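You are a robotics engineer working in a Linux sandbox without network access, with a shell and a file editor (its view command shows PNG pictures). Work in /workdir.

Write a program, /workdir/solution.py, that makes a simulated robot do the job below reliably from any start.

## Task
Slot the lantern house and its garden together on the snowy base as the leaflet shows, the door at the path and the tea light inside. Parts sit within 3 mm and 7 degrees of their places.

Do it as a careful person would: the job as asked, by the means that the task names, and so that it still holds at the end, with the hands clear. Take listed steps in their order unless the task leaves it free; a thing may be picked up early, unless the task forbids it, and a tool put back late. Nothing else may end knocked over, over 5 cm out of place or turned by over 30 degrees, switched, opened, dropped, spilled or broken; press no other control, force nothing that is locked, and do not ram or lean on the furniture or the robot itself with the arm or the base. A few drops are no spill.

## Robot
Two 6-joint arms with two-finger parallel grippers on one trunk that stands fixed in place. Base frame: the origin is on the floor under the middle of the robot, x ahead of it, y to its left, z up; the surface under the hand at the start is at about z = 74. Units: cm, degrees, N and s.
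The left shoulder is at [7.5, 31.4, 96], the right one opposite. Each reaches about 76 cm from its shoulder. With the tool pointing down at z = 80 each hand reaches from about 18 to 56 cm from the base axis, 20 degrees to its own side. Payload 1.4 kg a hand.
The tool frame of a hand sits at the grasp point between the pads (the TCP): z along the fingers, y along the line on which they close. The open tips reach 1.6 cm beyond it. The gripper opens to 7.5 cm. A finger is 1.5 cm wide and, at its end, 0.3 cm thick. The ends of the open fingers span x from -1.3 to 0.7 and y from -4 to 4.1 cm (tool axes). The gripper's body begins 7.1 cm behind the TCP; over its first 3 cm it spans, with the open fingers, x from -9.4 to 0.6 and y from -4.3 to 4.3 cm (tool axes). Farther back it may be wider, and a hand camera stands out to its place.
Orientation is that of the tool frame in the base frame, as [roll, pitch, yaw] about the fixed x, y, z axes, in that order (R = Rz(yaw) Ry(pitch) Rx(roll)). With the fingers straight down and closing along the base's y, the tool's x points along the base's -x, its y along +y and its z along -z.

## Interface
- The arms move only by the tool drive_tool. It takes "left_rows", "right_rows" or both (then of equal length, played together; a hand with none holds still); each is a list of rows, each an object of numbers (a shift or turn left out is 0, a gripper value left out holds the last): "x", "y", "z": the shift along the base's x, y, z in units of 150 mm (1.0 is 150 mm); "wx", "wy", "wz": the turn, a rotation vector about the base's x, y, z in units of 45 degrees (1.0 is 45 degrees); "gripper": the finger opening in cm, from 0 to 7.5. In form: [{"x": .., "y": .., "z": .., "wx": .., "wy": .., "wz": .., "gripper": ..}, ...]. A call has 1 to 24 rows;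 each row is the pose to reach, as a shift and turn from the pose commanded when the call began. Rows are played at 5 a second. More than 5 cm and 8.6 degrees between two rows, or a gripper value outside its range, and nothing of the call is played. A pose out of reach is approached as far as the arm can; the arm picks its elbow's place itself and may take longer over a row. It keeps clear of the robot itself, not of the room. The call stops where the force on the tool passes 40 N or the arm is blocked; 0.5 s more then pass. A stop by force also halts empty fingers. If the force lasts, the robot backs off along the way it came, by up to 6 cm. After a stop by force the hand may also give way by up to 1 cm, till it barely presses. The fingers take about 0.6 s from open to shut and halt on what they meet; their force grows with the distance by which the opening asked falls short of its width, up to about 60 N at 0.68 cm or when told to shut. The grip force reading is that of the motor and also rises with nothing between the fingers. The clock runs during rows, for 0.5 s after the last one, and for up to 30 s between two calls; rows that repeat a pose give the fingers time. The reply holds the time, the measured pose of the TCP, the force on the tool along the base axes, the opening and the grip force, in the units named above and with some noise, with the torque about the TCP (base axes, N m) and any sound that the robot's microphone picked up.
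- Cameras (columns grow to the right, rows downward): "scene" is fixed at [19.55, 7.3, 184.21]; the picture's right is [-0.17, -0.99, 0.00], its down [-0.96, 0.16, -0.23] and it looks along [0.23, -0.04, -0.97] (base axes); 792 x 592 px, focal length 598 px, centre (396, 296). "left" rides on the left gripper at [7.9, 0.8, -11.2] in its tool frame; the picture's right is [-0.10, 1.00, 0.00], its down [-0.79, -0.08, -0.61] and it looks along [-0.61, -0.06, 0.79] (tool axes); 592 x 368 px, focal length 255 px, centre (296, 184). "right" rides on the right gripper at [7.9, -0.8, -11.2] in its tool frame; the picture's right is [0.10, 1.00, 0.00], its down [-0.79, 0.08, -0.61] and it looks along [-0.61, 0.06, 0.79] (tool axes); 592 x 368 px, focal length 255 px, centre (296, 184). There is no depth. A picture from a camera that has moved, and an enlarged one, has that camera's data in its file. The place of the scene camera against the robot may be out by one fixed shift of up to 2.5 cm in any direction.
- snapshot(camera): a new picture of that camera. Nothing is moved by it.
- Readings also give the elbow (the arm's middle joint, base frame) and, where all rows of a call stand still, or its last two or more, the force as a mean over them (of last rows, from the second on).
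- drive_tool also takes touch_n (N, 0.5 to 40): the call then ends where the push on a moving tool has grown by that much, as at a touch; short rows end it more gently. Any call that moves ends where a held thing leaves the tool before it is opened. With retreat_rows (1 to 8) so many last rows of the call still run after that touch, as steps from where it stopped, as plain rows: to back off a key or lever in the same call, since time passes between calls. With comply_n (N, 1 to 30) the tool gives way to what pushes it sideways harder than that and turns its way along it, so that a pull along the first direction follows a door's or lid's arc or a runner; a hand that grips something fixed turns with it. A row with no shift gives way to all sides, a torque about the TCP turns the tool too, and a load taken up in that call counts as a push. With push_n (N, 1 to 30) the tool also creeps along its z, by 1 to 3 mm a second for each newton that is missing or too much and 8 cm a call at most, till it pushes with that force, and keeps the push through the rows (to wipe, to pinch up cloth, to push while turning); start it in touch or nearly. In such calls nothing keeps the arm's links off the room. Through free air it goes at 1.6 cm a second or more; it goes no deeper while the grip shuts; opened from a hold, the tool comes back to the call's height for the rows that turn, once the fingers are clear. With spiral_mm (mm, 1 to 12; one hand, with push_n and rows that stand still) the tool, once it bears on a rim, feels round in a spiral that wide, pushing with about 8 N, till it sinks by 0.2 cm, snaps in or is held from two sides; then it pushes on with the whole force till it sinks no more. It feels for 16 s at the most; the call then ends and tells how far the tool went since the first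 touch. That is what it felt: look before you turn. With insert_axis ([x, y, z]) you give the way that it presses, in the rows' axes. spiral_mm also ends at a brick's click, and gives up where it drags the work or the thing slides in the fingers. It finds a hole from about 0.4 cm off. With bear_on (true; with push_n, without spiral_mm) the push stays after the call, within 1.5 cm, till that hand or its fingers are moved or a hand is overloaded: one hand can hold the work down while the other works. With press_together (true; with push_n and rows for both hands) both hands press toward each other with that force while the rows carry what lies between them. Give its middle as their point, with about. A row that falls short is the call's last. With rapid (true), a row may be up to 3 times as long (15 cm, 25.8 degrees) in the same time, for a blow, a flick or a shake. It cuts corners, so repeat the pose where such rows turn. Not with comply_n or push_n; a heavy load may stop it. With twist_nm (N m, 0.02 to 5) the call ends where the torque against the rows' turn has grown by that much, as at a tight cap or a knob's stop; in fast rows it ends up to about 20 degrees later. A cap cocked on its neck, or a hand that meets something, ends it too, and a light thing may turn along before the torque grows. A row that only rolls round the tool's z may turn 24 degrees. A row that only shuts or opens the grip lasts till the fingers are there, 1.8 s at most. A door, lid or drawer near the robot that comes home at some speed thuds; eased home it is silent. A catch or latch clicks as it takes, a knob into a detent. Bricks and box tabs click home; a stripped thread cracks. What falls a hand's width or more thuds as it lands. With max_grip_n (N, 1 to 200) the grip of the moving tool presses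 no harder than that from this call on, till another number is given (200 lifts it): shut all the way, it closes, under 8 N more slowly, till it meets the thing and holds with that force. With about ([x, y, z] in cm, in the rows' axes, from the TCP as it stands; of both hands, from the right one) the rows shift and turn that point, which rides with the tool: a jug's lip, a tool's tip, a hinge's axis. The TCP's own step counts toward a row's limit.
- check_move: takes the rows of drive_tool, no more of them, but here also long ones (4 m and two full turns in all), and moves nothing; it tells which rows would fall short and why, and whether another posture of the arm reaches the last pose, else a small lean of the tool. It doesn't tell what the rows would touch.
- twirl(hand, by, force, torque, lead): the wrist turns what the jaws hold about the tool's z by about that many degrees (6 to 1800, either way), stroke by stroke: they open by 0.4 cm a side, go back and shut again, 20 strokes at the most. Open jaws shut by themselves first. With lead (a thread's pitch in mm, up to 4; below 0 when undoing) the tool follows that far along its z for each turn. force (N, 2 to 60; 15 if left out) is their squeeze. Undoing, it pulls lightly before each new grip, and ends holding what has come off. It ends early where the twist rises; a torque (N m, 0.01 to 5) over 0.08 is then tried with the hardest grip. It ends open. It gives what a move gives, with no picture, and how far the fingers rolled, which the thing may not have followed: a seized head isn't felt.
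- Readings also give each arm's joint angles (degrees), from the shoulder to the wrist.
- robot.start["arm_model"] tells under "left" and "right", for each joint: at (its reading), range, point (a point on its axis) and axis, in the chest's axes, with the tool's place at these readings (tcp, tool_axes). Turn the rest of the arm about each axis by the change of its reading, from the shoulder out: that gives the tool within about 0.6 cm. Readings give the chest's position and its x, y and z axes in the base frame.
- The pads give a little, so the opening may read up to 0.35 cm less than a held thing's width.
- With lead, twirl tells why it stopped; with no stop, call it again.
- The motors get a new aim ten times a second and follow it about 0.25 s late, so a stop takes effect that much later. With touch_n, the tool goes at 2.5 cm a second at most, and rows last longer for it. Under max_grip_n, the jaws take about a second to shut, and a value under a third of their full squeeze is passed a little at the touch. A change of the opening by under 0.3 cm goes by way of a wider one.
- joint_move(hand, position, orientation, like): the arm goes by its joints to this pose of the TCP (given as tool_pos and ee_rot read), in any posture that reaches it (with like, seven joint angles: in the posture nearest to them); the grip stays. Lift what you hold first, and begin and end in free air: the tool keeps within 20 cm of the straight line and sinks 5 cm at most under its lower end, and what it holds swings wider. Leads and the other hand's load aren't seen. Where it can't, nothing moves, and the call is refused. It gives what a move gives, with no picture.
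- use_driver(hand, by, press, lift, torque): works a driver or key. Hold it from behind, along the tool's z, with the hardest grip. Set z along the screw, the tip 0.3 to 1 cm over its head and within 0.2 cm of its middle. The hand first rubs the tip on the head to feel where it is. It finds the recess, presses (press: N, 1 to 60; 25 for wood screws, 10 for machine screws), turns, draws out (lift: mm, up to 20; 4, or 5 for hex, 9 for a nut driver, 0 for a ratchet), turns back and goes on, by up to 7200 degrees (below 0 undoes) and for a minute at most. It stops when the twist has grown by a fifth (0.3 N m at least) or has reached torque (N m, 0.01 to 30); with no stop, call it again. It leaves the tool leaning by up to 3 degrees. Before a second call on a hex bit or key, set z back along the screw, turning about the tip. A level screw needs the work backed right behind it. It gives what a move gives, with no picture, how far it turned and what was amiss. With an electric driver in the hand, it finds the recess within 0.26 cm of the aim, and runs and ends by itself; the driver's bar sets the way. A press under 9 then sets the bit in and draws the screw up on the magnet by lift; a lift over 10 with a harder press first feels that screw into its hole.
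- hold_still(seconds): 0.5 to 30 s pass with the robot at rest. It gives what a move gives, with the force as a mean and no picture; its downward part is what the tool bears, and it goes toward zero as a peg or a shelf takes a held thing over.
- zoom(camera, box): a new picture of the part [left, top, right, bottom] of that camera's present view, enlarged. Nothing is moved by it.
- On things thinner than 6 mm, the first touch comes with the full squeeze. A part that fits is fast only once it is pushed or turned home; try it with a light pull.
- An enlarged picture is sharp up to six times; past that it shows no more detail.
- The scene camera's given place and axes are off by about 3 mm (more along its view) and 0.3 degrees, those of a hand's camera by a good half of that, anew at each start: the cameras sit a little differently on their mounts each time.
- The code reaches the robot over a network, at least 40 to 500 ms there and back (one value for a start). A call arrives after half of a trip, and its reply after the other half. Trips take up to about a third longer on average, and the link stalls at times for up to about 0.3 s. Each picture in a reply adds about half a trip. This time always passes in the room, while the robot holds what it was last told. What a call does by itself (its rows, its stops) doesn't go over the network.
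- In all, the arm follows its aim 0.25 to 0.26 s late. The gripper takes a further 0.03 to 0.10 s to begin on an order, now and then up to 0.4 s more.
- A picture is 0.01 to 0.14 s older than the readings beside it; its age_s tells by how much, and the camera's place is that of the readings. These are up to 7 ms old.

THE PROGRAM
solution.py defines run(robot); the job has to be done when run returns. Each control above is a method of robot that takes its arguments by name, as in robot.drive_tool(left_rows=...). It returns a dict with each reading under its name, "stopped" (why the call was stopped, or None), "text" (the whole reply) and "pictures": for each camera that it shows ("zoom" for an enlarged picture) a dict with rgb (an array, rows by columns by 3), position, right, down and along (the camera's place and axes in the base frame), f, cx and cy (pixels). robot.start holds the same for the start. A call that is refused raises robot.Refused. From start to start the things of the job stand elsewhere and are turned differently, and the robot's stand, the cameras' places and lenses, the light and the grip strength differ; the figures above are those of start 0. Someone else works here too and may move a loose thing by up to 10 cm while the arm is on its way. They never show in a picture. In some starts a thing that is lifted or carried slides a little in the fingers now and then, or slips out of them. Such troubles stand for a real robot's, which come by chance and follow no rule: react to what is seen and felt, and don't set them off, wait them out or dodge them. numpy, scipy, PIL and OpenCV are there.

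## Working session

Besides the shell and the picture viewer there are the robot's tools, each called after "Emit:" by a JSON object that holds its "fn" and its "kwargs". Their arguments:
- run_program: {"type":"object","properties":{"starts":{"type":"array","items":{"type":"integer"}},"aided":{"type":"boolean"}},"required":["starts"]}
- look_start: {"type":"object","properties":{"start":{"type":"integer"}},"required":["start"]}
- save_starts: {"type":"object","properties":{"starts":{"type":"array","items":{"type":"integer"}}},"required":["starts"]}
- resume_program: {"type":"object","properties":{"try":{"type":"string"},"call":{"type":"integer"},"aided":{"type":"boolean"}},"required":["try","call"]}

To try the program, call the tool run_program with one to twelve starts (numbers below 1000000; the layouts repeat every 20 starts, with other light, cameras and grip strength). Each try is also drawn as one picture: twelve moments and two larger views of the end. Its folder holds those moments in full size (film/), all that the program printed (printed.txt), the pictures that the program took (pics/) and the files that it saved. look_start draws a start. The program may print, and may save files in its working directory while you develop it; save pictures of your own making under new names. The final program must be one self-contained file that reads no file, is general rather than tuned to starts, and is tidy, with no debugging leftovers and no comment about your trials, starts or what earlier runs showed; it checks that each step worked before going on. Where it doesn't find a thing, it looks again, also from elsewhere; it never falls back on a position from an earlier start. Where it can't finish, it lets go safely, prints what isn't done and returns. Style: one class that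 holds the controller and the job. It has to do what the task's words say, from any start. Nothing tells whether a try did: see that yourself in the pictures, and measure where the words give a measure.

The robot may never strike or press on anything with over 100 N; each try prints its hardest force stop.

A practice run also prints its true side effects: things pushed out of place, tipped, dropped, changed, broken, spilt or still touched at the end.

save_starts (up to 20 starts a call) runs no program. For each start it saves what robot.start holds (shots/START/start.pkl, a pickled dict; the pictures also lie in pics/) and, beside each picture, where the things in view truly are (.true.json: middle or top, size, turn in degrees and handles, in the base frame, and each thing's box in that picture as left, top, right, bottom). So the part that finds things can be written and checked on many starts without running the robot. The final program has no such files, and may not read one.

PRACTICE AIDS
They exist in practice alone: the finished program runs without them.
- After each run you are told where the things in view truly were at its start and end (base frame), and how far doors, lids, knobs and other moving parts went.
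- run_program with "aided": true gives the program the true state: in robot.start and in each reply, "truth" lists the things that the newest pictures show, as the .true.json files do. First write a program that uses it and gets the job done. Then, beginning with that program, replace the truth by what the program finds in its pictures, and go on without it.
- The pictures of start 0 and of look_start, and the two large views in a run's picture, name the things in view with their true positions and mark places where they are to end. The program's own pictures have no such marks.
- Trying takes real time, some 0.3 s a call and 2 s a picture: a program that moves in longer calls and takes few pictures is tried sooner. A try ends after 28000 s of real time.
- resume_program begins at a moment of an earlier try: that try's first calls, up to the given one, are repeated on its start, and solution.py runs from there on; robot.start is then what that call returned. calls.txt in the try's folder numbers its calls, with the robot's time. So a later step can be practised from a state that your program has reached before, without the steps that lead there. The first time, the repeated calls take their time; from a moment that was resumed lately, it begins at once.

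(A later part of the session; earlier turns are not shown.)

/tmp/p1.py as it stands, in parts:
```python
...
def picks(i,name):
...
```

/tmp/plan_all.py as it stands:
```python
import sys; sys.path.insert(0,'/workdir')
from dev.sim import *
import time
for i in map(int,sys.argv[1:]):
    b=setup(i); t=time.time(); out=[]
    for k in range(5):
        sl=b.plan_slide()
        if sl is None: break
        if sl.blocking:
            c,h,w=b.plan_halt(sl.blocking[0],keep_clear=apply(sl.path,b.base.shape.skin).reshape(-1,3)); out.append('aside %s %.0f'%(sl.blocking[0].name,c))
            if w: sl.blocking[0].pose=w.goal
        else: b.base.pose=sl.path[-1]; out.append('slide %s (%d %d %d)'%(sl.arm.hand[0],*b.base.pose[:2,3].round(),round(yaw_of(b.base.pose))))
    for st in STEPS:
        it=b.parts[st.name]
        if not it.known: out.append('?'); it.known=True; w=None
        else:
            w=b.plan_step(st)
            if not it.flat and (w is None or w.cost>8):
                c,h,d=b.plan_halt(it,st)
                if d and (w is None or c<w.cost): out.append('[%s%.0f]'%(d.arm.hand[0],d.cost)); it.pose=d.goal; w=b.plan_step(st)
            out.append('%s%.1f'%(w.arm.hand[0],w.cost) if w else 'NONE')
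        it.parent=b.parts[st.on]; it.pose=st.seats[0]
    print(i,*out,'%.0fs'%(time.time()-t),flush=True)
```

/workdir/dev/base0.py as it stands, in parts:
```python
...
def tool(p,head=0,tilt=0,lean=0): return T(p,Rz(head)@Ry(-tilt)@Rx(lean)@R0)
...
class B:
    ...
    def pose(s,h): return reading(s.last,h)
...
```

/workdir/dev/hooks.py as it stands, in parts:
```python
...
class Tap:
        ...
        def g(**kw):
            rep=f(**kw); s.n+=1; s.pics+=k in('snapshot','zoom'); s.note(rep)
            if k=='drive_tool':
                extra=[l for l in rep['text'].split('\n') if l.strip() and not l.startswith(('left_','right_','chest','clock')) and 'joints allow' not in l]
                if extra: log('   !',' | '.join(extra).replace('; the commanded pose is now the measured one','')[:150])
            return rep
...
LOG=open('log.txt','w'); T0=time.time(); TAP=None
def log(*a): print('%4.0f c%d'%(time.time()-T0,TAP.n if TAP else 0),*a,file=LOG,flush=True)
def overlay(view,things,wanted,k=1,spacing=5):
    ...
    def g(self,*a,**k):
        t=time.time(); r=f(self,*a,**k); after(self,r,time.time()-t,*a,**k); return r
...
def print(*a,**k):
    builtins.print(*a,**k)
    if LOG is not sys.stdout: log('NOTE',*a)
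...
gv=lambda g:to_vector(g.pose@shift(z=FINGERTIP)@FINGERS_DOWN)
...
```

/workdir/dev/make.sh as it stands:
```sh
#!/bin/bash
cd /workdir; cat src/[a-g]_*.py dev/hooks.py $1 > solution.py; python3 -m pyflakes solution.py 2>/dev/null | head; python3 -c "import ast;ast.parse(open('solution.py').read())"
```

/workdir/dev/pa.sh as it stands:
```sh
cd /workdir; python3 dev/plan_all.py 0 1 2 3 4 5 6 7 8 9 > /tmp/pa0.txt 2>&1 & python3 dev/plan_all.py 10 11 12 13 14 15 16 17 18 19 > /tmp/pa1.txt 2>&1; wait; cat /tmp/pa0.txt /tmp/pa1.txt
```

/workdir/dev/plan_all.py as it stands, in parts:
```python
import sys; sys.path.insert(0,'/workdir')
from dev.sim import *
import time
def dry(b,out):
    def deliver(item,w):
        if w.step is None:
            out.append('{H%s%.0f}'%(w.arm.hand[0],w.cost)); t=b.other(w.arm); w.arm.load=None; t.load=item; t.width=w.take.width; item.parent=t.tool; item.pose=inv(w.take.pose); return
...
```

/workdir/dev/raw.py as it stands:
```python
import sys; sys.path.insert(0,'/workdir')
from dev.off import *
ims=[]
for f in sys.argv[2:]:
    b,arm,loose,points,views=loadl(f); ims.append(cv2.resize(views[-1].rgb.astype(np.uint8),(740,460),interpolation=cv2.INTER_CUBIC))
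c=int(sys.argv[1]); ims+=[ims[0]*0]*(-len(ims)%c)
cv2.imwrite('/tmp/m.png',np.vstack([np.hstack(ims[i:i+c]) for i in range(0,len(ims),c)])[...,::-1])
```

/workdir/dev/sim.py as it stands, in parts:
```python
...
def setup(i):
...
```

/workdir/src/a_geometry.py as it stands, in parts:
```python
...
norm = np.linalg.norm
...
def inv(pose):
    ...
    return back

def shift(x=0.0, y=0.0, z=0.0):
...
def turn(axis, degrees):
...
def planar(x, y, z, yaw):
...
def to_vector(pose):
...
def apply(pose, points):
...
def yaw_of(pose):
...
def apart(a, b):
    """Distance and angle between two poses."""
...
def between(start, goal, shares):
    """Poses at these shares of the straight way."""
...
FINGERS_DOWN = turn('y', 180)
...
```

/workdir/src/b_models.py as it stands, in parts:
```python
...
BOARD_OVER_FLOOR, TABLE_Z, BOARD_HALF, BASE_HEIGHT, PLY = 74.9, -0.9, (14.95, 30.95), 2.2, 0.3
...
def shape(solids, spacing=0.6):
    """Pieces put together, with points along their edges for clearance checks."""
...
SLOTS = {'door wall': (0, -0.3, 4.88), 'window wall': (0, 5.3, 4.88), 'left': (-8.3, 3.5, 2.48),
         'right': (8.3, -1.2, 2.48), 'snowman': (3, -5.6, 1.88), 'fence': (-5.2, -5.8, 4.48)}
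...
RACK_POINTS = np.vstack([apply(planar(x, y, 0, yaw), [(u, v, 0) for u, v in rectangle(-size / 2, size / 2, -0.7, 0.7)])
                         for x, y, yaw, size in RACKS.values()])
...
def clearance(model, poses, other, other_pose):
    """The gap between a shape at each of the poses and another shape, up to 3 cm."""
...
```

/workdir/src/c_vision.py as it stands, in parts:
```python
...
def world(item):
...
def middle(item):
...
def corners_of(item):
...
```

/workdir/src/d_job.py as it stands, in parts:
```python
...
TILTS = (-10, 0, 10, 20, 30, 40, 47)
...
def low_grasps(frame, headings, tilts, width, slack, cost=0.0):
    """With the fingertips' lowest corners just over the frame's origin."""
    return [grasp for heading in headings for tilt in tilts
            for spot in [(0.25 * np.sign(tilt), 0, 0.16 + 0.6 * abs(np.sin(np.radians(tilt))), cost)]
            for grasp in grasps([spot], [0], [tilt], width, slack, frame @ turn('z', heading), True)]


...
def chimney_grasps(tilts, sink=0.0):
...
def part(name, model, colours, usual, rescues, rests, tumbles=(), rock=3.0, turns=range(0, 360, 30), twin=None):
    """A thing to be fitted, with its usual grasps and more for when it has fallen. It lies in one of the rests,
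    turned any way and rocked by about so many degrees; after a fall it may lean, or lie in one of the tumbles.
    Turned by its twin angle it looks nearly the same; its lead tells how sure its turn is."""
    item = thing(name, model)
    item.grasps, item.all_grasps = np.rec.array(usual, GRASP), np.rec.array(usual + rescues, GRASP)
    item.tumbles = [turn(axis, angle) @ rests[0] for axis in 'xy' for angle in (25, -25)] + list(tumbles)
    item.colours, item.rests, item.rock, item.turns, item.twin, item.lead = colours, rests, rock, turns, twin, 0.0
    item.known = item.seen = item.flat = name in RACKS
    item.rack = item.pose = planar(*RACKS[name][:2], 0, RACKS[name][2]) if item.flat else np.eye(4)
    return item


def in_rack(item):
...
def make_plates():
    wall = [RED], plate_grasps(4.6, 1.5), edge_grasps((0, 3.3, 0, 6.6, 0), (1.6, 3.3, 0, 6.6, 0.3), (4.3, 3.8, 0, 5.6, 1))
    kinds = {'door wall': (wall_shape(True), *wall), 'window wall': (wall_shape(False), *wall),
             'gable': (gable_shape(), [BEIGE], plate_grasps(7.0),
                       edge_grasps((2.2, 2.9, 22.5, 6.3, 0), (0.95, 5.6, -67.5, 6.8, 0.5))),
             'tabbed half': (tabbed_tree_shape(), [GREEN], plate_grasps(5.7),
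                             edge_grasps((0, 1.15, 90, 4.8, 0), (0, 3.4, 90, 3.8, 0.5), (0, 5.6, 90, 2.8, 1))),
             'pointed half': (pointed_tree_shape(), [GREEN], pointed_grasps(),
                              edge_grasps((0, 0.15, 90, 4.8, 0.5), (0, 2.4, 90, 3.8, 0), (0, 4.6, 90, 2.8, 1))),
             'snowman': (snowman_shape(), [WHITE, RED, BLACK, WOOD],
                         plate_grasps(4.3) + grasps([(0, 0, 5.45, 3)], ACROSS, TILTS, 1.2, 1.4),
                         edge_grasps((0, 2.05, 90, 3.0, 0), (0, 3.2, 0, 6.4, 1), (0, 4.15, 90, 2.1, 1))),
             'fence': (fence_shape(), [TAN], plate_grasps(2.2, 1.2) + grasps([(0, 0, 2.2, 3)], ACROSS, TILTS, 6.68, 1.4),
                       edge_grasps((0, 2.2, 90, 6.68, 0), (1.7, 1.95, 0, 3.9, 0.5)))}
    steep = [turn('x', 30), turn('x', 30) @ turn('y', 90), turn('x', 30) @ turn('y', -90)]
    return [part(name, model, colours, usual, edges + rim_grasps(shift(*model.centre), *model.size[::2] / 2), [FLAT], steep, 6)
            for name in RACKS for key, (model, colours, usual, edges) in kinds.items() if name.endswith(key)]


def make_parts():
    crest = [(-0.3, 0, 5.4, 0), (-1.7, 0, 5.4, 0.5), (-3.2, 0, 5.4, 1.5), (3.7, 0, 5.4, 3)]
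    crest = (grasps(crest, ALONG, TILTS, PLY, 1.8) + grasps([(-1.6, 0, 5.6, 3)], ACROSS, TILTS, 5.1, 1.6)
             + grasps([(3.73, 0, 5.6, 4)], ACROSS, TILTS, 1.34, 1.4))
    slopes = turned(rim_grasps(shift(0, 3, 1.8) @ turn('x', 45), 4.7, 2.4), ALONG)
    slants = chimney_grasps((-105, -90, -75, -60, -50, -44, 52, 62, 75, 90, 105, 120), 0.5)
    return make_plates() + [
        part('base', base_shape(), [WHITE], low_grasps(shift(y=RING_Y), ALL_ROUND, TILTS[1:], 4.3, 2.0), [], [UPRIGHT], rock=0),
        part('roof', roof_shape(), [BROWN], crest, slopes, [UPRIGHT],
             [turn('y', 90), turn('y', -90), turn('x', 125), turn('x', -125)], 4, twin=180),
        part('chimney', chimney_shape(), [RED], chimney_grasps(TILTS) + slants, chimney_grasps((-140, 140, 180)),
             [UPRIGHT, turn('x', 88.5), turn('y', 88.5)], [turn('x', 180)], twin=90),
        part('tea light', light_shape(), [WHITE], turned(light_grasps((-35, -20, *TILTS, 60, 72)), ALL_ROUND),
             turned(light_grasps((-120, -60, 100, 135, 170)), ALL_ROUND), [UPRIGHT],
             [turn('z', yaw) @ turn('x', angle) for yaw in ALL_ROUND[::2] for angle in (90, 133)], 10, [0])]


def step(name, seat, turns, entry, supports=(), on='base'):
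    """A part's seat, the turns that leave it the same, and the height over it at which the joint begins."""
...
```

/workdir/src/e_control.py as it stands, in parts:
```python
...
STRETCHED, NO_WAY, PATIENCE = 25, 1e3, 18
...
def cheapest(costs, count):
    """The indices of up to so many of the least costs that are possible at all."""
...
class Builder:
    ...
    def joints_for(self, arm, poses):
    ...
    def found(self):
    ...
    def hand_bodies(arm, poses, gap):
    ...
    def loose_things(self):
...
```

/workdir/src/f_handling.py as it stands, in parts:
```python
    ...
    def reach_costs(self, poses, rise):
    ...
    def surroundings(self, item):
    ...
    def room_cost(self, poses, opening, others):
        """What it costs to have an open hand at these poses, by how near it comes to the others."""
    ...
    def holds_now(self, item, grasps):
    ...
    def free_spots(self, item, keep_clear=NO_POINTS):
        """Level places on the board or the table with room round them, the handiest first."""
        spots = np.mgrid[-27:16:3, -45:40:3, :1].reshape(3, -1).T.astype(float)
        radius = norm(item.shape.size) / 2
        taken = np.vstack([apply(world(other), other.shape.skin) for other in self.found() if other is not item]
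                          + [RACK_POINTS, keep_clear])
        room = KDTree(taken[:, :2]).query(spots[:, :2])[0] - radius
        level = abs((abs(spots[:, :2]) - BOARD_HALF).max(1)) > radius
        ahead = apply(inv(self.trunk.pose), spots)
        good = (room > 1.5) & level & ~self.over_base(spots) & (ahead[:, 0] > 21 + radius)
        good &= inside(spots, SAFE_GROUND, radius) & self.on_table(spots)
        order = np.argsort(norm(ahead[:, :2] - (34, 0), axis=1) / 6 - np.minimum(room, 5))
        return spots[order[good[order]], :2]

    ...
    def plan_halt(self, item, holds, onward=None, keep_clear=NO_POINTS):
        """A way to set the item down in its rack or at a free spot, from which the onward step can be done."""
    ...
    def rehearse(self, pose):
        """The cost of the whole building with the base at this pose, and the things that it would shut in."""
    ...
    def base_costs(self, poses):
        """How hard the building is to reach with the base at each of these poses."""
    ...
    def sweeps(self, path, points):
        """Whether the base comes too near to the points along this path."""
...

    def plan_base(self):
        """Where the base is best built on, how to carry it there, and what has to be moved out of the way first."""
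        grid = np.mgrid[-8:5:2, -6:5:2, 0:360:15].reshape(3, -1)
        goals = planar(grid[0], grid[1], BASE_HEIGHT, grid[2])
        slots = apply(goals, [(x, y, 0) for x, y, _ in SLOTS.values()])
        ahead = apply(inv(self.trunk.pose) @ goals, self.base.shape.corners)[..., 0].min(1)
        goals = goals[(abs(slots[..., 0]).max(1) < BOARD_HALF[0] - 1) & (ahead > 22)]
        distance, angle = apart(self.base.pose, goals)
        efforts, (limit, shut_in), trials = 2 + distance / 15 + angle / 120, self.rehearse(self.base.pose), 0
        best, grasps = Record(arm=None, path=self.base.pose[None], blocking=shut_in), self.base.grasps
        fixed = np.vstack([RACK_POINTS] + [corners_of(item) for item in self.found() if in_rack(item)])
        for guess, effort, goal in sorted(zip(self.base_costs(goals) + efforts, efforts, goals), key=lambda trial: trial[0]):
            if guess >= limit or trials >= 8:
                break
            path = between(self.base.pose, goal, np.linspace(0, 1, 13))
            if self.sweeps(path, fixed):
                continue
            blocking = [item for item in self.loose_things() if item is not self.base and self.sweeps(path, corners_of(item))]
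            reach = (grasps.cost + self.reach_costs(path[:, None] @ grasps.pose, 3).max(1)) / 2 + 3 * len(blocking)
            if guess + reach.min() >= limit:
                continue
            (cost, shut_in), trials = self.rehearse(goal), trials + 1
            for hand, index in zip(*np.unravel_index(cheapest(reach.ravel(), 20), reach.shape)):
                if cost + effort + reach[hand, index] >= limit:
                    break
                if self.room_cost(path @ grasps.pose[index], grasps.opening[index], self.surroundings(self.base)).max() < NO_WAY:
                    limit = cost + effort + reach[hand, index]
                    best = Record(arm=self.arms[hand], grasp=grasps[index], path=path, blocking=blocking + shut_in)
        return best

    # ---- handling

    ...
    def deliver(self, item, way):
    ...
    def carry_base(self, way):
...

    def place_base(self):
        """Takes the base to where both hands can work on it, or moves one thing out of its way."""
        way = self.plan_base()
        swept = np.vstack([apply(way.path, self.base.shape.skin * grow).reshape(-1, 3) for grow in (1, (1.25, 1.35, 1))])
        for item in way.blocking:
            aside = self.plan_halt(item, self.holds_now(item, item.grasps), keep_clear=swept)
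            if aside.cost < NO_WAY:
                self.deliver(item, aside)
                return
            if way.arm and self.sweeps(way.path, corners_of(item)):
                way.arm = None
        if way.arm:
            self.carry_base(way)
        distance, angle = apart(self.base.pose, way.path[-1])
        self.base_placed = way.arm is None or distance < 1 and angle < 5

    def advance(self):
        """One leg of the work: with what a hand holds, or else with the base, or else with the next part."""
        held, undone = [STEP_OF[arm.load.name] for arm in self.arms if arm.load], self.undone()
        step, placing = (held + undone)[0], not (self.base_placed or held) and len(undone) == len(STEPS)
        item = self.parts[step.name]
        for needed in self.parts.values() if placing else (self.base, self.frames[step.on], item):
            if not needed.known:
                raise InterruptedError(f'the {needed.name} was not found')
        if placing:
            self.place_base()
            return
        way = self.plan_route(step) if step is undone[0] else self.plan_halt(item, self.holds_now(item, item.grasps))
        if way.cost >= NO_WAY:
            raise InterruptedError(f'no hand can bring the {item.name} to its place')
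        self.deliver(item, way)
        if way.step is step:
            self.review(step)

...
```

```bash
cd /workdir; sed -i "s/^def log(\*a): print(/import builtins\ndef log(*a): builtins.print(/" dev/hooks.py; dev/make.sh; export OMP_NUM_THREADS=1; time bash dev/pa.sh 2>&1 | cut -c1-220 | head -50
```

```text
0 base l (-6 -2 -105) [tea l l7] l3.5 l0.6 l0.7 l1.0 l1.3 r2.1 [chimn r7] r1.6 l0.8 l0.8 l5.8 r2.9 l0.8 l0.7 13s
1 base r (-8 -2 135) l3.8 l0.7 l0.6 r0.8 r0.8 r1.0 l1.1 l1.5 l1.1 r2.1 r2.4 l0.8 l0.7 7s
2 base l (-4 0 135) l2.0 l0.9 l0.7 r0.8 r0.8 r1.1 r1.3 l0.8 l1.1 r2.1 r2.6 l0.9 l0.7 9s
3 base l (0 -6 -15) l2.3 l2.4 l0.9 l0.9 l1.2 r1.6 r1.2 l1.2 l0.8 r2.2 r2.9 l0.7 l0.5 9s
4 base l (-8 0 120) l2.6 l0.7 l0.6 r1.0 r1.1 r1.3 l1.1 l0.8 l1.0 r2.3 r4.2 l0.8 l0.8 9s
5 base l (-6 -2 150) l5.4 l0.7 l0.7 r1.0 r1.0 r2.0 r2.2 l1.8 l1.0 r3.5 r3.4 l0.9 l1.0 7s
6 l2.1 l0.8 l0.6 l0.9 l1.3 [roof r3] l1.5 l5.4 l1.2 l0.7 r3.5 {Hr9} {Hl27} r3.9 l0.7 l0.6 13s
7 base l (-8 -2 90) l2.0 l0.8 l0.6 l0.8 l0.9 r4.3 r1.0 l0.6 l1.0 r2.1 l2.7 l0.6 l0.6 10s
8 base l (-6 0 -105) l3.8 l0.6 l0.6 l0.8 l0.8 r2.9 l1.1 l0.6 l0.6 l3.9 l2.3 l0.6 l0.7 11s
9 [chimn r3] base l (-8 -2 135) l3.1 l0.7 l0.7 r1.2 r1.0 r5.2 r3.6 l1.9 l1.1 r3.7 r3.9 l1.5 l1.4 12s
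10 base l (-4 0 60) l2.1 l0.9 l0.6 l0.7 l0.8 r0.9 [chimn r3] l0.9 l0.5 l0.5 r2.1 l2.7 l0.6 l0.5 10s
11 l2.0 l0.8 l0.6 l0.8 l0.9 r0.9 r1.1 l0.7 l1.1 r4.1 r2.2 l0.6 l0.5 9s
12 l2.0 l0.9 l0.7 r0.9 r0.8 r0.8 [chimn r10] r6.8 l1.2 l1.0 r2.4 r2.4 l0.7 l0.6 11s
13 base r (-8 2 135) l3.0 l0.6 l0.6 r1.0 r1.0 r1.8 l1.0 l1.7 l1.1 r2.5 r3.4 l1.0 l1.0 10s
14 base l (-8 0 135) l3.4 l0.7 l0.6 r0.8 r0.8 r1.9 [chimn r8] r1.0 l0.9 l1.1 r2.1 r2.5 l0.9 l0.7 13s
15 base l (-8 -2 -90) l2.0 l0.9 l0.7 l0.9 r0.9 r0.9 l0.9 l1.1 l0.7 r4.4 r2.0 l0.6 l0.5 10s
16 l2.2 l0.7 l0.7 l1.2 r1.0 r1.1 l2.5 l0.9 l1.0 r5.1 r2.3 l0.7 l0.6 9s
17 base l (-8 -2 75) l3.0 l0.7 l0.6 l1.1 l1.7 [roof r6] l3.9 NONE no hand can bring the chimney to its place 12s
18 [chimn r1] base l (-8 -2 135) l2.5 l0.7 l0.7 r0.9 r0.8 r1.3 r1.2 l1.9 l1.0 r2.3 r3.3 l1.1 l1.2 16s
19 base l (0 -6 0) l1.9 l1.8 l0.9 l0.8 l1.2 r0.9 l0.8 l1.2 l0.8 r2.1 r3.5 l0.7 l0.6 9s
real	1m54.934s
user	3m31.887s
sys	0m6.281s
```

```bash
cd /workdir; export OMP_NUM_THREADS=1; cat > /tmp/d6.py <<'EOF'
import sys; sys.path.insert(0,'/workdir')
from dev.plan_all import *
import builtins; print=builtins.print
S.LOG=open('/dev/null','w')
for i in (6,17):
    b=setup(i); print(i,'stand',b.errors[:3]); 
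    for n in ('base','tea light','roof','chimney'): print('  ',n,to_vector(b.parts[n].pose),middle(b.parts[n]))
    _r=b.rehearse
    def r(p,_r=_r):
        o=_r(p); print('   rehearse',to_vector(p)[[0,1,5]],'%.1f'%o[0],[x.name for x in o[1]], b.base_costs(p[None])); return o
    b.rehearse=r
    w=b.plan_base(); print(w.arm and w.arm.hand,to_vector(w.path[-1]),[x.name for x in w.blocking])
    for n in ('chimney','second pointed half'):
        it=b.parts[n]; g,c=b.holds_now(it,it.all_grasps); print(n,(c<NO_WAY).sum(1),c.min(1))
EOF
python3 /tmp/d6.py 2>&1 | tail -40
```

```text
6 stand [-42.22  -7.69  -1.  ]
   base [-1.94  2.41  2.2   0.    0.    4.  ] [-1.94  2.41  1.35]
   tea light [ 13.83  29.24   0.     0.     0.   136.  ] [13.83 29.24  1.73]
   roof [   4.5  -12.6    0.    -0.    -0.  -180. ] [  4.5  -12.6    3.38]
   chimney [  18.4     4.26   -0.9    -0.     -0.   -114.  ] [18.4   4.26  1.1 ]
   rehearse [-1.94  2.41  4.  ] 52.2 [] [12.99]
   rehearse [ -6.  -4. -15.] 25.0 [] [10.36]
   rehearse [ -6.  -6. -15.] 22.9 [] [10.29]
   rehearse [ -6.  -2. 150.] 19.6 [] [9.54]
   rehearse [ -6.  -4. -30.] 24.8 [] [10.41]
   rehearse [ -6.  -2. -45.] 24.2 [] [10.41]
   rehearse [ -6.   0. -60.] 21.5 [] [10.64]
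   rehearse [ -4.  -4. -45.] 24.5 [] [10.64]
   rehearse [ -6.  -2. -15.] 25.5 [] [11.07]
left [ -6.   -2.    2.2   0.    0.  150. ] ['roof']
chimney [5 0] [   1.26 1000.5 ]
second pointed half [0 5] [1000.      0.24]
17 stand [-53.52 -10.55  -2.  ]
   base [-1.14 -3.37  2.2   0.    0.   91.  ] [-1.14 -3.37  1.35]
   tea light [11.22  9.5   0.    0.    0.   33.  ] [11.22  9.5   1.73]
   roof [   8.83  -29.88   -0.36    2.16    7.8  -148.82] [  8.83 -30.24   3.  ]
   chimney [ 17.38  -5.92  -0.9    0.     0.   134.  ] [17.38 -5.92  1.1 ]
   rehearse [-1.14 -3.37 91.  ] 64.3 ['chimney'] [76.17]
   rehearse [-8. -2. 75.] 29.7 ['chimney'] [16.03]
   rehearse [-8.  0. 90.] 30.1 ['chimney'] [16.31]
   rehearse [ -8.   0. 105.] 30.1 ['chimney'] [16.21]
   rehearse [-8. -2. 90.] 30.3 ['chimney'] [16.46]
   rehearse [ -8.  -2. 105.] 30.3 ['chimney'] [16.38]
   rehearse [-8.  2. 90.] 30.1 ['chimney'] [16.39]
   rehearse [-8.  0. 75.] 30.0 ['chimney'] [16.38]
   rehearse [ -8.   2. 105.] 30.3 ['chimney'] [16.34]
left [-8.  -2.   2.2  0.   0.  75. ] ['chimney']
chimney [0 0] [1002.52 1005.35]
second pointed half [2 8] [2.65 0.3 ]
```

```bash
cd /workdir; export OMP_NUM_THREADS=1; cat > /tmp/d6.py <<'EOF'
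import sys; sys.path.insert(0,'/workdir')
from dev.plan_all import *
import builtins; print=builtins.print
S.LOG=open('/dev/null','w')
b=setup(17); it=b.parts['chimney']; g=it.all_grasps; picks=it.pose@g.pose; c=g.cost+b.reach_costs(picks,3)
for base in (b.base.pose,planar(-8,-2,2.2,75),planar(-8,2,2.2,90)):
  b.base.pose=base; print(to_vector(base))
  for h,k in zip(*np.nonzero(c<NO_WAY)):
    gaps={(o.name,j):round(float(clearance(m,p,o.shape,world(o))[0]),2) for o in b.surroundings(it) for j,(m,p) in enumerate(b.hand_bodies(b.arms[0],picks[k][None],g.opening[k]))}
    print(h,'%.1f'%c[h,k],gv(g[k]),'head %.0f'%yaw_of(picks[k]@FINGERS_DOWN),b.joints_for(b.arms[h],picks[k]).round(),{k:v for k,v in gaps.items() if v<0.5})
print(to_vector(b.leaflet.pose))
EOF
python3 /tmp/d6.py 2>&1 | tail -40; diff <(grep -A8 "def hand_shape" src_v2/b_models.py) <(grep -A8 "def hand_shape" src/b_models.py); grep -A8 "def chimney_grasps" src_v2/d_job.py
```

```text
[-1.14 -3.37  2.2   0.    0.   91.  ]
0 2.5 [ -0.5    0.     2.3   92.71  -0.   154.29] head -46 [ 14.  74.  54.  -7.  64. -15.] {('base', 0): -1.79, ('board', 0): -0.06}
0 3.5 [ -0.5    0.     3.35  92.71  -0.   154.29] head -46 [ 14.  73.  55.  -6.  64. -15.] {('base', 0): -1.39, ('board', 0): -0.16}
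0 3.6 [ -0.5    0.     2.3  109.58  -0.   142.8 ] head -46 [ 13.  75.  67. -34.  60.  -9.] {('base', 0): -1.01, ('board', 0): -0.35}
0 4.6 [ -0.5    0.     3.35 109.58  -0.   142.8 ] head -46 [ 13.  73.  68. -33.  60.  -9.] {('base', 0): -1.01, ('board', 0): -0.36}
1 5.4 [  0.    -0.5    2.3  -58.11 -58.11 -75.73] head 44 [ 26.  91.  31. -16.  70.  -6.] {('base', 0): 0.34, ('board', 0): -0.35}
1 5.9 [  0.    -0.5    3.35 -58.11 -58.11 -75.73] head 44 [ 26.  89.  33. -16.  70.  -6.] {('base', 0): -0.02, ('board', 0): -0.36}
1 6.1 [  0.    -0.5    2.3  -69.28 -69.28 -69.28] head -136 [ 25.  97.  35. -42.  69.   0.] {('base', 0): -0.7, ('board', 0): 0.14}
1 6.8 [  0.    -0.5    3.35 -69.28 -69.28 -69.28] head -136 [ 25.  94.  39. -43.  69.   0.] {('base', 0): -0.45, ('board', 0): 0.01}
[-8.  -2.   2.2  0.   0.  75. ]
0 2.5 [ -0.5    0.     2.3   92.71  -0.   154.29] head -46 [ 14.  74.  54.  -7.  64. -15.] {('base', 0): 0.49, ('board', 0): -0.06}
0 3.5 [ -0.5    0.     3.35  92.71  -0.   154.29] head -46 [ 14.  73.  55.  -6.  64. -15.] {('base', 0): 0.31, ('board', 0): -0.16}
0 3.6 [ -0.5    0.     2.3  109.58  -0.   142.8 ] head -46 [ 13.  75.  67. -34.  60.  -9.] {('board', 0): -0.35}
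0 4.6 [ -0.5    0.     3.35 109.58  -0.   142.8 ] head -46 [ 13.  73.  68. -33.  60.  -9.] {('board', 0): -0.36}
1 5.4 [  0.    -0.5    2.3  -58.11 -58.11 -75.73] head 44 [ 26.  91.  31. -16.  70.  -6.] {('board', 0): -0.35}
1 5.9 [  0.    -0.5    3.35 -58.11 -58.11 -75.73] head 44 [ 26.  89.  33. -16.  70.  -6.] {('board', 0): -0.36}
1 6.1 [  0.    -0.5    2.3  -69.28 -69.28 -69.28] head -136 [ 25.  97.  35. -42.  69.   0.] {('board', 0): 0.14}
1 6.8 [  0.    -0.5    3.35 -69.28 -69.28 -69.28] head -136 [ 25.  94.  39. -43.  69.   0.] {('board', 0): 0.01}
[-8.   2.   2.2  0.   0.  90. ]
0 2.5 [ -0.5    0.     2.3   92.71  -0.   154.29] head -46 [ 14.  74.  54.  -7.  64. -15.] {('board', 0): -0.06}
0 3.5 [ -0.5    0.     3.35  92.71  -0.   154.29] head -46 [ 14.  73.  55.  -6.  64. -15.] {('board', 0): -0.16}
0 3.6 [ -0.5    0.     2.3  109.58  -0.   142.8 ] head -46 [ 13.  75.  67. -34.  60.  -9.] {('board', 0): -0.35}
0 4.6 [ -0.5    0.     3.35 109.58  -0.   142.8 ] head -46 [ 13.  73.  68. -33.  60.  -9.] {('board', 0): -0.36}
1 5.4 [  0.    -0.5    2.3  -58.11 -58.11 -75.73] head 44 [ 26.  91.  31. -16.  70.  -6.] {('board', 0): -0.35}
1 5.9 [  0.    -0.5    3.35 -58.11 -58.11 -75.73] head 44 [ 26.  89.  33. -16.  70.  -6.] {('board', 0): -0.36}
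1 6.1 [  0.    -0.5    2.3  -69.28 -69.28 -69.28] head -136 [ 25.  97.  35. -42.  69.   0.] {('board', 0): 0.14}
1 6.8 [  0.    -0.5    3.35 -69.28 -69.28 -69.28] head -136 [ 25.  94.  39. -43.  69.   0.] {('board', 0): 0.01}
[22.   0.  -0.9  0.   0.   0. ]
7c7
<                   prism(rectangle(6.2, 10.2, -2.5, 2.5), 2, -14, -10, BLACK)], 1.5)
---
>                   prism(rectangle(6.2, 11.2, -2.5, 2.5), 2, -14, -10, BLACK)], 1.5)
def chimney_grasps():
    """From the cap's end, and slanting from either side for one that lies."""
    slants = (-105, -90, -75, -60, -50, -44, 52, 62, 75, 90, 105, 120)
    return grasps(*[([(x, 0, 2.3, cost), (x, 0, 3.35, cost + 1)], headings, [tilt], width, 1.8)
                    for headings, width, cost in ((ALONG, 2.6, 0), (ACROSS, 2.2, 0.5))
                    for tilt in TILTS + slants for x in [0.5 * np.sign(tilt) * (tilt in slants)]])


def step(name, seat, turns, entry, supports=(), on='base'):
```

View /workdir/shots/17/pics/000_scene.png

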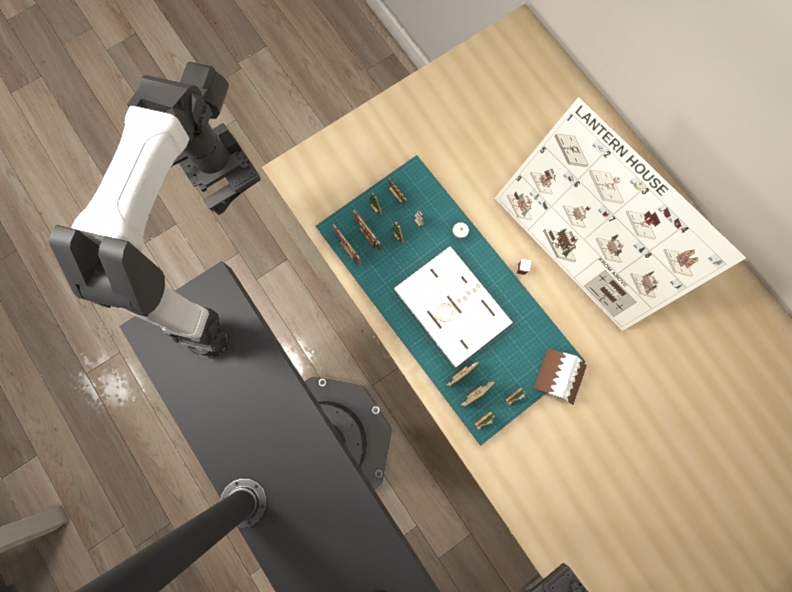

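```bash
cd /workdir; cat > dev/ed.py <<'EOF'
def edit(p,pairs):
    p='/workdir/src/'+p if '/' not in p else p
    s=open(p).read()
    for a,b in pairs:
        assert a in s,(p,a)
        s=s.replace(a,b,1)
    open(p,'w').write(s)
def block(p,a,b,new):
    p='/workdir/src/'+p if '/' not in p else p
    s=open(p).read(); i=s.index(a); j=s.index(b,i) if b else len(s)
    open(p,'w').write(s[:i]+new+s[j:])
EOF
python3 - <<'EOF'
import sys; sys.path.insert(0,'/workdir')
from dev.ed import *
edit('d_job.py',[("-44, 52, 62, 75,","-44, 52, 57, 62, 68, 75,")])
edit('f_handling.py',[("radius = norm(item.shape.size) / 2","radius = norm(np.sort(item.shape.size)[1:]) / 2")])
block('f_handling.py',"    def plan_base(","    # ---- handling",'''    def plan_asides(self, items, path):
        """Ways to move the items clear of the base along this path."""
        swept = np.vstack([apply(path, self.base.shape.skin * grow).reshape(-1, 3) for grow in (1, (1.25, 1.35, 1))])
        return [self.plan_halt(item, self.holds_now(item, item.grasps), keep_clear=swept) for item in items]

    def plan_base(self):
        """Where the base is best built on, how to carry it there, and how to move things out of the way first."""
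        grid = np.mgrid[-8:5:2, -6:5:2, 0:360:15].reshape(3, -1)
        goals = planar(grid[0], grid[1], BASE_HEIGHT, grid[2])
        slots = apply(goals, [(x, y, 0) for x, y, _ in SLOTS.values()])
        ahead = apply(inv(self.trunk.pose) @ goals, self.base.shape.corners)[..., 0].min(1)
        goals = goals[(abs(slots[..., 0]).max(1) < BOARD_HALF[0] - 1) & (ahead > 22)]
        distance, angle = apart(self.base.pose, goals)
        efforts, (limit, shut_in), trials = 2 + distance / 15 + angle / 120, self.rehearse(self.base.pose), 0
        best, grasps = Record(arm=None, path=self.base.pose[None], asides=[], shut_in=shut_in), self.base.grasps
        fixed = np.vstack([RACK_POINTS] + [corners_of(item) for item in self.found() if in_rack(item)])
        for guess, effort, goal in sorted(zip(self.base_costs(goals) + efforts, efforts, goals), key=lambda trial: trial[0]):
            if guess >= limit or trials >= (8 if limit < 40 else 20):
                break
            path = between(self.base.pose, goal, np.linspace(0, 1, 13))
            if self.sweeps(path, fixed):
                continue
            blocking = [item for item in self.loose_things() if item is not self.base and self.sweeps(path, corners_of(item))]
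            reach = (grasps.cost + self.reach_costs(path[:, None] @ grasps.pose, 3).max(1)) / 2 + 3 * len(blocking) + effort
            if guess + reach.min() - effort >= limit:
                continue
            (cost, shut_in), trials = self.rehearse(goal), trials + 1
            for hand, index in zip(*np.unravel_index(cheapest(reach.ravel(), 20), reach.shape)):
                hands, others = path @ grasps.pose[index], self.surroundings(self.base)
                if cost + reach[hand, index] < limit and self.room_cost(hands, grasps.opening[index], others).max() < NO_WAY:
                    asides = self.plan_asides(blocking, path)
                    if all(aside.cost < NO_WAY for aside in asides):
                        limit = cost + reach[hand, index]
                        best = Record(arm=self.arms[hand], grasp=grasps[index], path=path, asides=asides, shut_in=shut_in)
                    break
        best.asides += [aside for aside in self.plan_asides(best.shut_in, best.path) if aside.cost < NO_WAY]
        return best

''')
block('f_handling.py',"    def place_base(","    def advance(",'''    def place_base(self):
        """Takes the base to where both hands can work on it, or moves one thing out of its way."""
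        way = self.plan_base()
        if way.asides:
            self.deliver(self.parts[way.asides[0].step.name], way.asides[0])
            return
        if way.arm:
            self.carry_base(way)
        distance, angle = apart(self.base.pose, way.path[-1])
        self.base_placed = distance < 1 and angle < 5

''')
EOF
dev/make.sh; export OMP_NUM_THREADS=1; time bash dev/pa.sh 2>&1 | cut -c1-220 | head -50
```

```text
0 base l (-6 -2 -105) [tea l l6] l2.3 l0.6 l0.7 l1.0 l1.3 r2.1 [chimn r7] r1.6 l0.8 l0.8 l5.8 r2.9 l0.8 l0.7 16s
1 base r (-8 -2 135) l3.8 l0.7 l0.6 r0.8 r0.8 r1.0 l1.1 l1.5 l1.1 r2.1 r2.4 l0.8 l0.7 10s
2 base l (-4 0 135) l2.0 l0.9 l0.7 r0.8 r0.8 r1.1 r1.3 l0.8 l1.1 r2.1 r2.6 l0.9 l0.7 10s
3 base l (0 -6 -15) l2.3 l2.4 l0.9 l0.9 l1.2 r1.6 r1.2 l1.2 l0.8 r2.2 r2.9 l0.7 l0.5 7s
4 base l (-8 0 120) l2.6 l0.7 l0.6 r1.0 r1.1 r1.3 l1.1 l0.8 l1.0 r2.3 r4.2 l0.8 l0.8 7s
5 base l (-6 -2 150) l5.4 l0.7 l0.7 r1.0 r1.0 r2.0 r2.2 l1.8 l1.0 r3.5 r3.4 l0.9 l1.0 7s
6 [roof r1] base l (-6 -2 150) l2.1 l0.8 l0.6 r1.0 r0.9 r1.1 l4.3 l0.7 l1.2 r2.4 r3.2 l0.7 l0.6 15s
7 base l (-8 -2 90) l2.0 l0.8 l0.6 l0.8 l0.9 r4.3 r1.0 l0.6 l1.0 r2.1 l2.7 l0.6 l0.6 7s
8 base l (-6 0 -105) l3.8 l0.6 l0.6 l0.8 l0.8 r2.9 l1.1 l0.6 l0.6 l3.9 l2.3 l0.6 l0.7 8s
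9 [chimn l3] base l (-8 -2 135) l3.1 l0.7 l0.7 r1.2 r1.0 r5.2 l2.4 l1.9 l1.1 r3.7 r3.9 l1.5 l1.4 12s
10 base l (-4 0 60) l2.1 l0.9 l0.6 l0.7 l0.8 r0.9 [chimn r3] l0.9 l0.5 l0.5 r2.1 l2.7 l0.6 l0.5 13s
11 l2.0 l0.8 l0.6 l0.8 l0.9 r0.9 r1.1 l0.7 l1.1 r4.1 r2.2 l0.6 l0.5 12s
12 l2.0 l0.9 l0.7 r0.9 r0.8 r0.8 [chimn r10] r6.8 l1.2 l1.0 r2.4 r2.4 l0.7 l0.6 11s
13 base r (-8 2 135) l3.0 l0.6 l0.6 r1.0 r1.0 r1.8 l1.0 l1.7 l1.1 r2.5 r3.4 l1.0 l1.0 8s
14 base l (-8 0 135) l3.4 l0.7 l0.6 r0.8 r0.8 r1.9 [chimn r8] r0.9 l0.9 l1.1 r2.1 r2.5 l0.9 l0.7 9s
15 base l (-8 -2 -90) l2.0 l0.9 l0.7 l0.9 r0.9 r0.9 l0.9 l1.1 l0.7 r4.4 r2.0 l0.6 l0.5 9s
16 l2.2 l0.7 l0.7 l1.2 r1.0 r1.1 l2.5 l0.9 l1.0 r5.1 r2.3 l0.7 l0.6 7s
17 base l (-8 -2 75) l3.0 l0.7 l0.6 l1.1 l1.7 [roof r4] r1.8 NONE no hand can bring the chimney to its place 11s
18 [chimn r1] base l (-8 -2 135) l2.5 l0.7 l0.7 r0.9 r0.8 r1.3 r1.2 l1.9 l1.0 r2.3 r3.3 l1.1 l1.2 16s
19 base l (0 -6 0) l1.9 l1.8 l0.9 l0.8 l1.2 r0.9 l0.8 l1.2 l0.8 r2.1 r3.5 l0.7 l0.6 8s
real	1m50.527s
user	3m25.642s
sys	0m7.244s
```

```bash
cd /workdir; python3 - <<'EOF'
import sys; sys.path.insert(0,'/workdir')
from dev.ed import *
block('f_handling.py',"    def place_base(","    def advance(",'''    def place_base(self):
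        """Moves one thing out of the base's way, or the base to where both hands can work on it, if that is needed."""
        way = self.plan_base()
        if way.asides:
            self.deliver(self.parts[way.asides[0].step.name], way.asides[0])
        elif way.arm:
            self.carry_base(way)
        else:
            self.base_placed = True

''')
EOF
dev/make.sh; export OMP_NUM_THREADS=1; python3 dev/plan_all.py 17 12 0 2>&1 | tail -5 & python3 /tmp/d6.py 2>&1 | sed -n '12,26p'; wait
```

```text
1 6.1 [  0.    -0.5    2.3  -69.28 -69.28 -69.28] head -136 [ 25.  97.  35. -42.  69.   0.] {('base', 0): -0.7, ('board', 0): 0.14}
1 6.8 [  0.    -0.5    3.35 -69.28 -69.28 -69.28] head -136 [ 25.  94.  39. -43.  69.   0.] {('base', 0): -0.45, ('board', 0): 0.01}
[-8.  -2.   2.2  0.   0.  75. ]
0 2.3 [ -0.5    0.     2.3   85.89  -0.   158.19] head -46 [ 14.  77.  45.   5.  66. -17.] {('base', 0): 0.23, ('board', 0): -0.27}
0 3.3 [ -0.5    0.     3.35  85.89  -0.   158.19] head -46 [ 14.  75.  45.   6.  66. -17.] {('base', 0): 0.23, ('board', 0): -0.27}
0 2.5 [ -0.5    0.     2.3   92.71  -0.   154.29] head -46 [ 14.  74.  54.  -7.  64. -15.] {('base', 0): 0.49, ('board', 0): -0.06}
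0 3.5 [ -0.5    0.     3.35  92.71  -0.   154.29] head -46 [ 14.  73.  55.  -6.  64. -15.] {('base', 0): 0.31, ('board', 0): -0.16}
0 2.9 [ -0.5    0.     2.3  100.65  -0.   149.23] head -46 [ 13.  74.  62. -20.  62. -13.] {('board', 0): -0.36}
0 3.9 [ -0.5    0.     3.35 100.65  -0.   149.23] head -46 [ 13.  72.  62. -19.  62. -13.] {('board', 0): -0.4}
0 3.6 [ -0.5    0.     2.3  109.58  -0.   142.8 ] head -46 [ 13.  75.  67. -34.  60.  -9.] {('board', 0): -0.35}
0 4.6 [ -0.5    0.     3.35 109.58  -0.   142.8 ] head -46 [ 13.  73.  68. -33.  60.  -9.] {('board', 0): -0.36}
1 5.4 [  0.    -0.5    2.3  -58.11 -58.11 -75.73] head 44 [ 26.  91.  31. -16.  70.  -6.] {('board', 0): -0.35}
1 5.9 [  0.    -0.5    3.35 -58.11 -58.11 -75.73] head 44 [ 26.  89.  33. -16.  70.  -6.] {('board', 0): -0.36}
1 6.1 [  0.    -0.5    2.3  -69.28 -69.28 -69.28] head -136 [ 25.  97.  35. -42.  69.   0.] {('board', 0): 0.14}
1 6.8 [  0.    -0.5    3.35 -69.28 -69.28 -69.28] head -136 [ 25.  94.  39. -43.  69.   0.] {('board', 0): 0.01}
17 base l (-8 -2 75) l3.0 l0.7 l0.6 l1.1 l1.7 [roof r4] r1.8 NONE no hand can bring the chimney to its place 19s
12 l2.0 l0.9 l0.7 r0.9 r0.8 r0.8 [chimn r10] r6.8 l1.2 l1.0 r2.4 r2.4 l0.7 l0.6 11s
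0 base l (-6 -2 -105) [tea l l6] l2.3 l0.6 l0.7 l1.0 l1.3 r2.1 [chimn r7] r1.6 l0.8 l0.8 l5.8 r2.9 l0.8 l0.7 18s
```

```bash
cd /workdir; python3 - <<'EOF'
import sys; sys.path.insert(0,'/workdir')
from dev.ed import *
edit('d_job.py',[("-44, 52, 57, 62, 68, 75,","-44, 52, 62, 75,"),
("chimney_grasps(TILTS) + slants, chimney_grasps((-140, 140, 180)),","chimney_grasps(TILTS) + slants,\n             chimney_grasps((-140, 140, 180)) + chimney_grasps((-40, 40, 47, 52), -0.5),"),
("    item.tumbles =","    item.all_grasps.cost[len(usual):] += 2\n    item.tumbles =")])
edit('f_handling.py',[("self.holds_now(item, item.grasps), keep_clear=swept","self.holds_now(item, item.all_grasps), keep_clear=swept")])
EOF
dev/make.sh; export OMP_NUM_THREADS=1; python3 dev/plan_all.py 17 2>&1 | tail -5 & python3 /tmp/d6.py 2>&1 | awk '/^\[/{n++} n==2' | head; wait; bash dev/brief.sh runs/012_start37 | grep -A3 -i chimney | head
```

```text
[-8.  -2.   2.2  0.   0.  75. ]
0 2.5 [ -0.5    0.     2.3   92.71  -0.   154.29] head -46 [ 14.  74.  54.  -7.  64. -15.] {('base', 0): 0.49, ('board', 0): -0.06}
0 3.5 [ -0.5    0.     3.35  92.71  -0.   154.29] head -46 [ 14.  73.  55.  -6.  64. -15.] {('base', 0): 0.31, ('board', 0): -0.16}
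0 3.6 [ -0.5    0.     2.3  109.58  -0.   142.8 ] head -46 [ 13.  75.  67. -34.  60.  -9.] {('board', 0): -0.35}
0 4.6 [ -0.5    0.     3.35 109.58  -0.   142.8 ] head -46 [ 13.  73.  68. -33.  60.  -9.] {('board', 0): -0.36}
0 4.2 [  0.5   -0.     2.3   78.91  -0.   161.78] head -46 [ 14.  77.  40.  15.  67. -19.] {('base', 0): -0.28, ('board', 0): -0.18}
0 5.3 [  0.5   -0.     3.35  78.91  -0.   161.78] head -46 [ 14.  76.  40.  16.  67. -19.] {('base', 0): 0.27}
1 5.4 [  0.    -0.5    2.3  -58.11 -58.11 -75.73] head 44 [ 26.  91.  31. -16.  70.  -6.] {('board', 0): -0.35}
1 5.9 [  0.    -0.5    3.35 -58.11 -58.11 -75.73] head 44 [ 26.  89.  33. -16.  70.  -6.] {('board', 0): -0.36}
1 6.1 [  0.    -0.5    2.3  -69.28 -69.28 -69.28] head -136 [ 25.  97.  35. -42.  69.   0.] {('board', 0): 0.14}
17 base l (-8 -2 75) [chimn l9] l3.0 l0.7 l0.6 l1.1 l1.7 [roof r6] l3.4 r2.3 l0.9 l0.8 r3.2 l5.2 l2.0 l1.4 19s
```

```bash
cd /workdir; export OMP_NUM_THREADS=1; cat > /tmp/g.py <<'EOF'
import sys; sys.path.insert(0,'/workdir')
from dev.plan_all import *
import builtins; print=builtins.print
b=setup(0); arm=b.arms[0]
for n in ('door wall','first gable','first tabbed half','first pointed half','snowman','fence','roof','chimney','tea light'):
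    it=b.parts[n]; g=it.all_grasps
    if n=='tea light': g=g[abs(g.pose[:,1,1]-1)<1e-6]
    def gap(model,poses): return clearance(model,poses,it.shape,np.eye(4))
    body=gap(arm.tool.shape,g.pose); touch=[]
    for f,side in zip(arm.fingers,(1,-1)):
        ys=np.arange(-0.3,0.95,0.05)
        G=np.array([gap(f.shape,g.pose@shift(y=side*(g.width/2+y))) for y in ys])
        touch.append(np.array([ys[np.flatnonzero(c<=0.0).max()] if (c<=0).any() else -9 for c in G.T]))
    bad=(body<0.2)|(abs(touch[0])>0.13)|(abs(touch[1])>0.13)
    print(n,len(it.grasps),len(g),'bad',bad.sum())
    for k in np.flatnonzero(bad)[:14]: print('   ',k,gv(g[k]).round(1),'w',g.width[k],'body %.1f'%body[k],'touch %.2f %.2f'%(touch[0][k],touch[1][k]))
EOF
python3 /tmp/g.py 2>&1 | tail -120 | cut -c1-130
```

```text
door wall 42 94 bad 0
first gable 14 58 bad 28
    14 [  2.    0.2   3.  -91.7  33.2   2. ] w 6.3 body 3.0 touch -0.15 -0.15
    15 [  2.2   0.    2.9 -88.7  17.7  17.7] w 6.3 body 3.0 touch 0.20 0.20
    18 [   2.4    0.2    2.8   -2.4 -102.5 -109.9] w 6.3 body 3.0 touch 0.15 0.15
    19 [   2.2    0.     2.9  -22.9 -114.9 -114.9] w 6.3 body 3.0 touch 0.20 0.20
    20 [   2.     0.2    3.   -45.7 -126.  -117.5] w 6.3 body 3.0 touch -0.15 -0.15
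    21 [  2.    0.4   3.   60.5 119.  103.7] w 6.3 body 3.0 touch -0.15 -0.15
    22 [ -2.4   0.2   2.8 -83.9  -2.  -32.6] w 6.3 body 3.0 touch 0.15 0.15
    23 [ -2.2   0.    2.9 -88.7 -17.7 -17.7] w 6.3 body 3.0 touch 0.20 0.20
    24 [ -2.    0.2   3.  -91.7 -33.2  -2. ] w 6.3 body 3.0 touch -0.15 -0.15
    25 [ -2.    0.4   3.  -92.7 -47.1  12.6] w 6.3 body 3.0 touch -0.15 -0.15
    26 [ -2.    0.2   3.  -45.7 126.  117.5] w 6.3 body 3.0 touch -0.15 -0.15
    27 [ -2.2   0.    2.9 -22.9 114.9 114.9] w 6.3 body 3.0 touch 0.20 0.20
    30 [  0.9   0.2   5.4 -66.6 -37.1 -63.7] w 6.8 body 3.0 touch -0.25 -0.05
    31 [  1.    0.    5.6 -78.5 -52.4 -52.4] w 6.8 body 3.0 touch 0.10 0.30
first tabbed half 14 50 bad 2
    29 [ -0.    0.4   3.6 -96.2 -96.2 -46.9] w 3.8 body 3.0 touch -9.00 -9.00
    37 [ -0.    0.4   5.8 -96.2 -96.2 -46.9] w 2.8 body 3.0 touch -9.00 -9.00
first pointed half 16 52 bad 2
    31 [ -0.    0.4   2.6 -96.2 -96.2 -46.9] w 3.8 body 3.0 touch -9.00 -9.00
    39 [ -0.    0.4   4.8 -96.2 -96.2 -46.9] w 2.8 body 3.0 touch -9.00 -9.00
snowman 28 64 bad 0
fence 56 92 bad 6
    66 [  2.    0.2   2.  -89.  -15.7  15.7] w 3.9 body 3.0 touch -0.05 -9.00
    67 [  2.    0.4   2.  -86.4 -29.7  29.7] w 3.9 body 3.0 touch -0.05 -9.00
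    68 [   2.     0.2    2.    20.5 -116.4 -116.4] w 3.9 body 3.0 touch -9.00 -0.05
    72 [ -2.    0.2   2.  -89.   15.7 -15.7] w 3.9 body 3.0 touch -0.05 -9.00
    78 [ -2.    0.2   2.   20.5 116.4 116.4] w 3.9 body 3.0 touch -9.00 -0.00
    79 [ -2.    0.4   2.   36.3 105.4 105.4] w 3.9 body 3.0 touch -9.00 -0.00
roof 84 108 bad 8
    85 [ 2.9  3.   1.8 40.  61.5 25.5] w 0.3 body 3.0 touch -0.05 0.55
    86 [   2.9    3.     1.8 -100.8   41.8 -100.8] w 0.3 body 3.0 touch 0.60 -0.05
    92 [ -2.9   3.    1.8  35.2 -84.9 -35.2] w 0.3 body 3.0 touch -0.05 0.60
    95 [ -2.9   3.    1.8 -79.3 -51.5 124.4] w 0.3 body 3.0 touch 0.55 -0.05
    97 [  -2.9   -3.     1.8   79.3  -51.5 -124.4] w 0.3 body 3.0 touch -0.05 0.55
    98 [ -2.9  -3.    1.8 -35.2 -84.9  35.2] w 0.3 body 3.0 touch 0.60 -0.05
    104 [  2.9  -3.    1.8 100.8  41.8 100.8] w 0.3 body 3.0 touch -0.05 0.60
    107 [  2.9  -3.    1.8 -40.   61.5 -25.5] w 0.3 body 3.0 touch 0.55 -0.05
chimney 152 208 bad 0
tea light 264 16 bad 0
```

```bash
cd /workdir; python3 - <<'EOF'
import sys; sys.path.insert(0,'/workdir')
from dev.ed import *
edit('d_job.py',[("0.25 * np.sign(tilt), 0, 0.16","0.38 * np.sign(tilt), 0, 0.16"),("(1.7, 1.95, 0, 3.9, 0.5)","(1.8, 1.95, 0, 3.9, 0.5)"),
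("shift(0, 3, 1.8) @ turn('x', 45), 4.7, 2.4)","shift(0, 3.65, 1.15) @ turn('x', 45), 4.7, 1.45)")])
EOF
dev/make.sh; export OMP_NUM_THREADS=1; python3 /tmp/g.py 2>&1 | grep -v "^    [123][0-9] .*w 6.[38]" | cut -c1-130 | head -30; grep -n -E "STEP|look" runs/012_start31/log.txt | awk '/STEP first gable/{f=1} f{print; if(++n>12) exit}' | cut -c1-90
```

```text
door wall 42 94 bad 0
first gable 14 58 bad 18
    40 [ -0.8   0.2   5.2 -66.6  37.1  63.7] w 6.8 body 3.0 touch -0.10 0.15
first tabbed half 14 50 bad 0
first pointed half 16 52 bad 0
snowman 28 64 bad 0
fence 56 92 bad 0
roof 84 108 bad 0
chimney 152 208 bad 0
tea light 264 16 bad 0
121: 617 c168 STEP first gable base left 0.8 [  0.   0.   7.   0. -10.   0.]
122: 630 c174   look left True [ 0.2  -0.16  0.1  -0.11 -0.08  0.13] board 0.93/1182
124: 642 c178   look left True [ 0.04 -0.05  0.02 -0.14 -0.09  0.01] board 0.92/1098
126: 649 c181   look left True [ 0.08 -0.05  0.   -0.07 -0.05  0.11] board 0.92/1119
128: 659 c184   look left True [ 0.11 -0.05 -0.01 -0.   -0.13 -0.02] board 0.93/1020
129: 679 c190   look left True [ 0.04  0.06 -0.11  0.2   0.06 -0.01] board 0.98/675
133: 691 c195   look left True [ 0.01 -0.01  0.06  0.1   0.09  0.02] board 0.98/780
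137: 700 c197   look right True [ 0.42 -0.05  0.25  0.12  0.37 -0.25] board 0.88/758
140: 709 c200   look left True [-0.02  0.08 -0.07 -0.07 -0.04 -0.1 ] board 0.98/785
145: 717 c203   look left True [-0.03  0.05  0.02  0.02 -0.08 -0.02] board 0.97/782
150: 725 c206   look left True [-0.04  0.07 -0.01 -0.04 -0.02 -0.11] board 0.97/790
155: 732 c209   look left True [-0.05  0.06  0.03  0.06  0.01  0.06] board 0.98/774
161: 753 c215   look left True [ 0.04 -0.03 -0.04  0.15  0.19  0.  ] board 0.96/589
```

```bash
cd /workdir; export OMP_NUM_THREADS=1; python3 dev/raw.py 2 runs/012_start31/l197.pk runs/012_start31/l174.pk 2>&1 | tail -3
```

```text
    return dict(placed=b.base_placed,errors=b.errors.copy(),doubt=b.doubt.copy(),leaflet=(b.leaflet.pose,b.leaflet.share,b.leaflet.amount),
                       ^^^^^^^^^^^^^
AttributeError: 'types.SimpleNamespace' object has no attribute 'base_placed'
```

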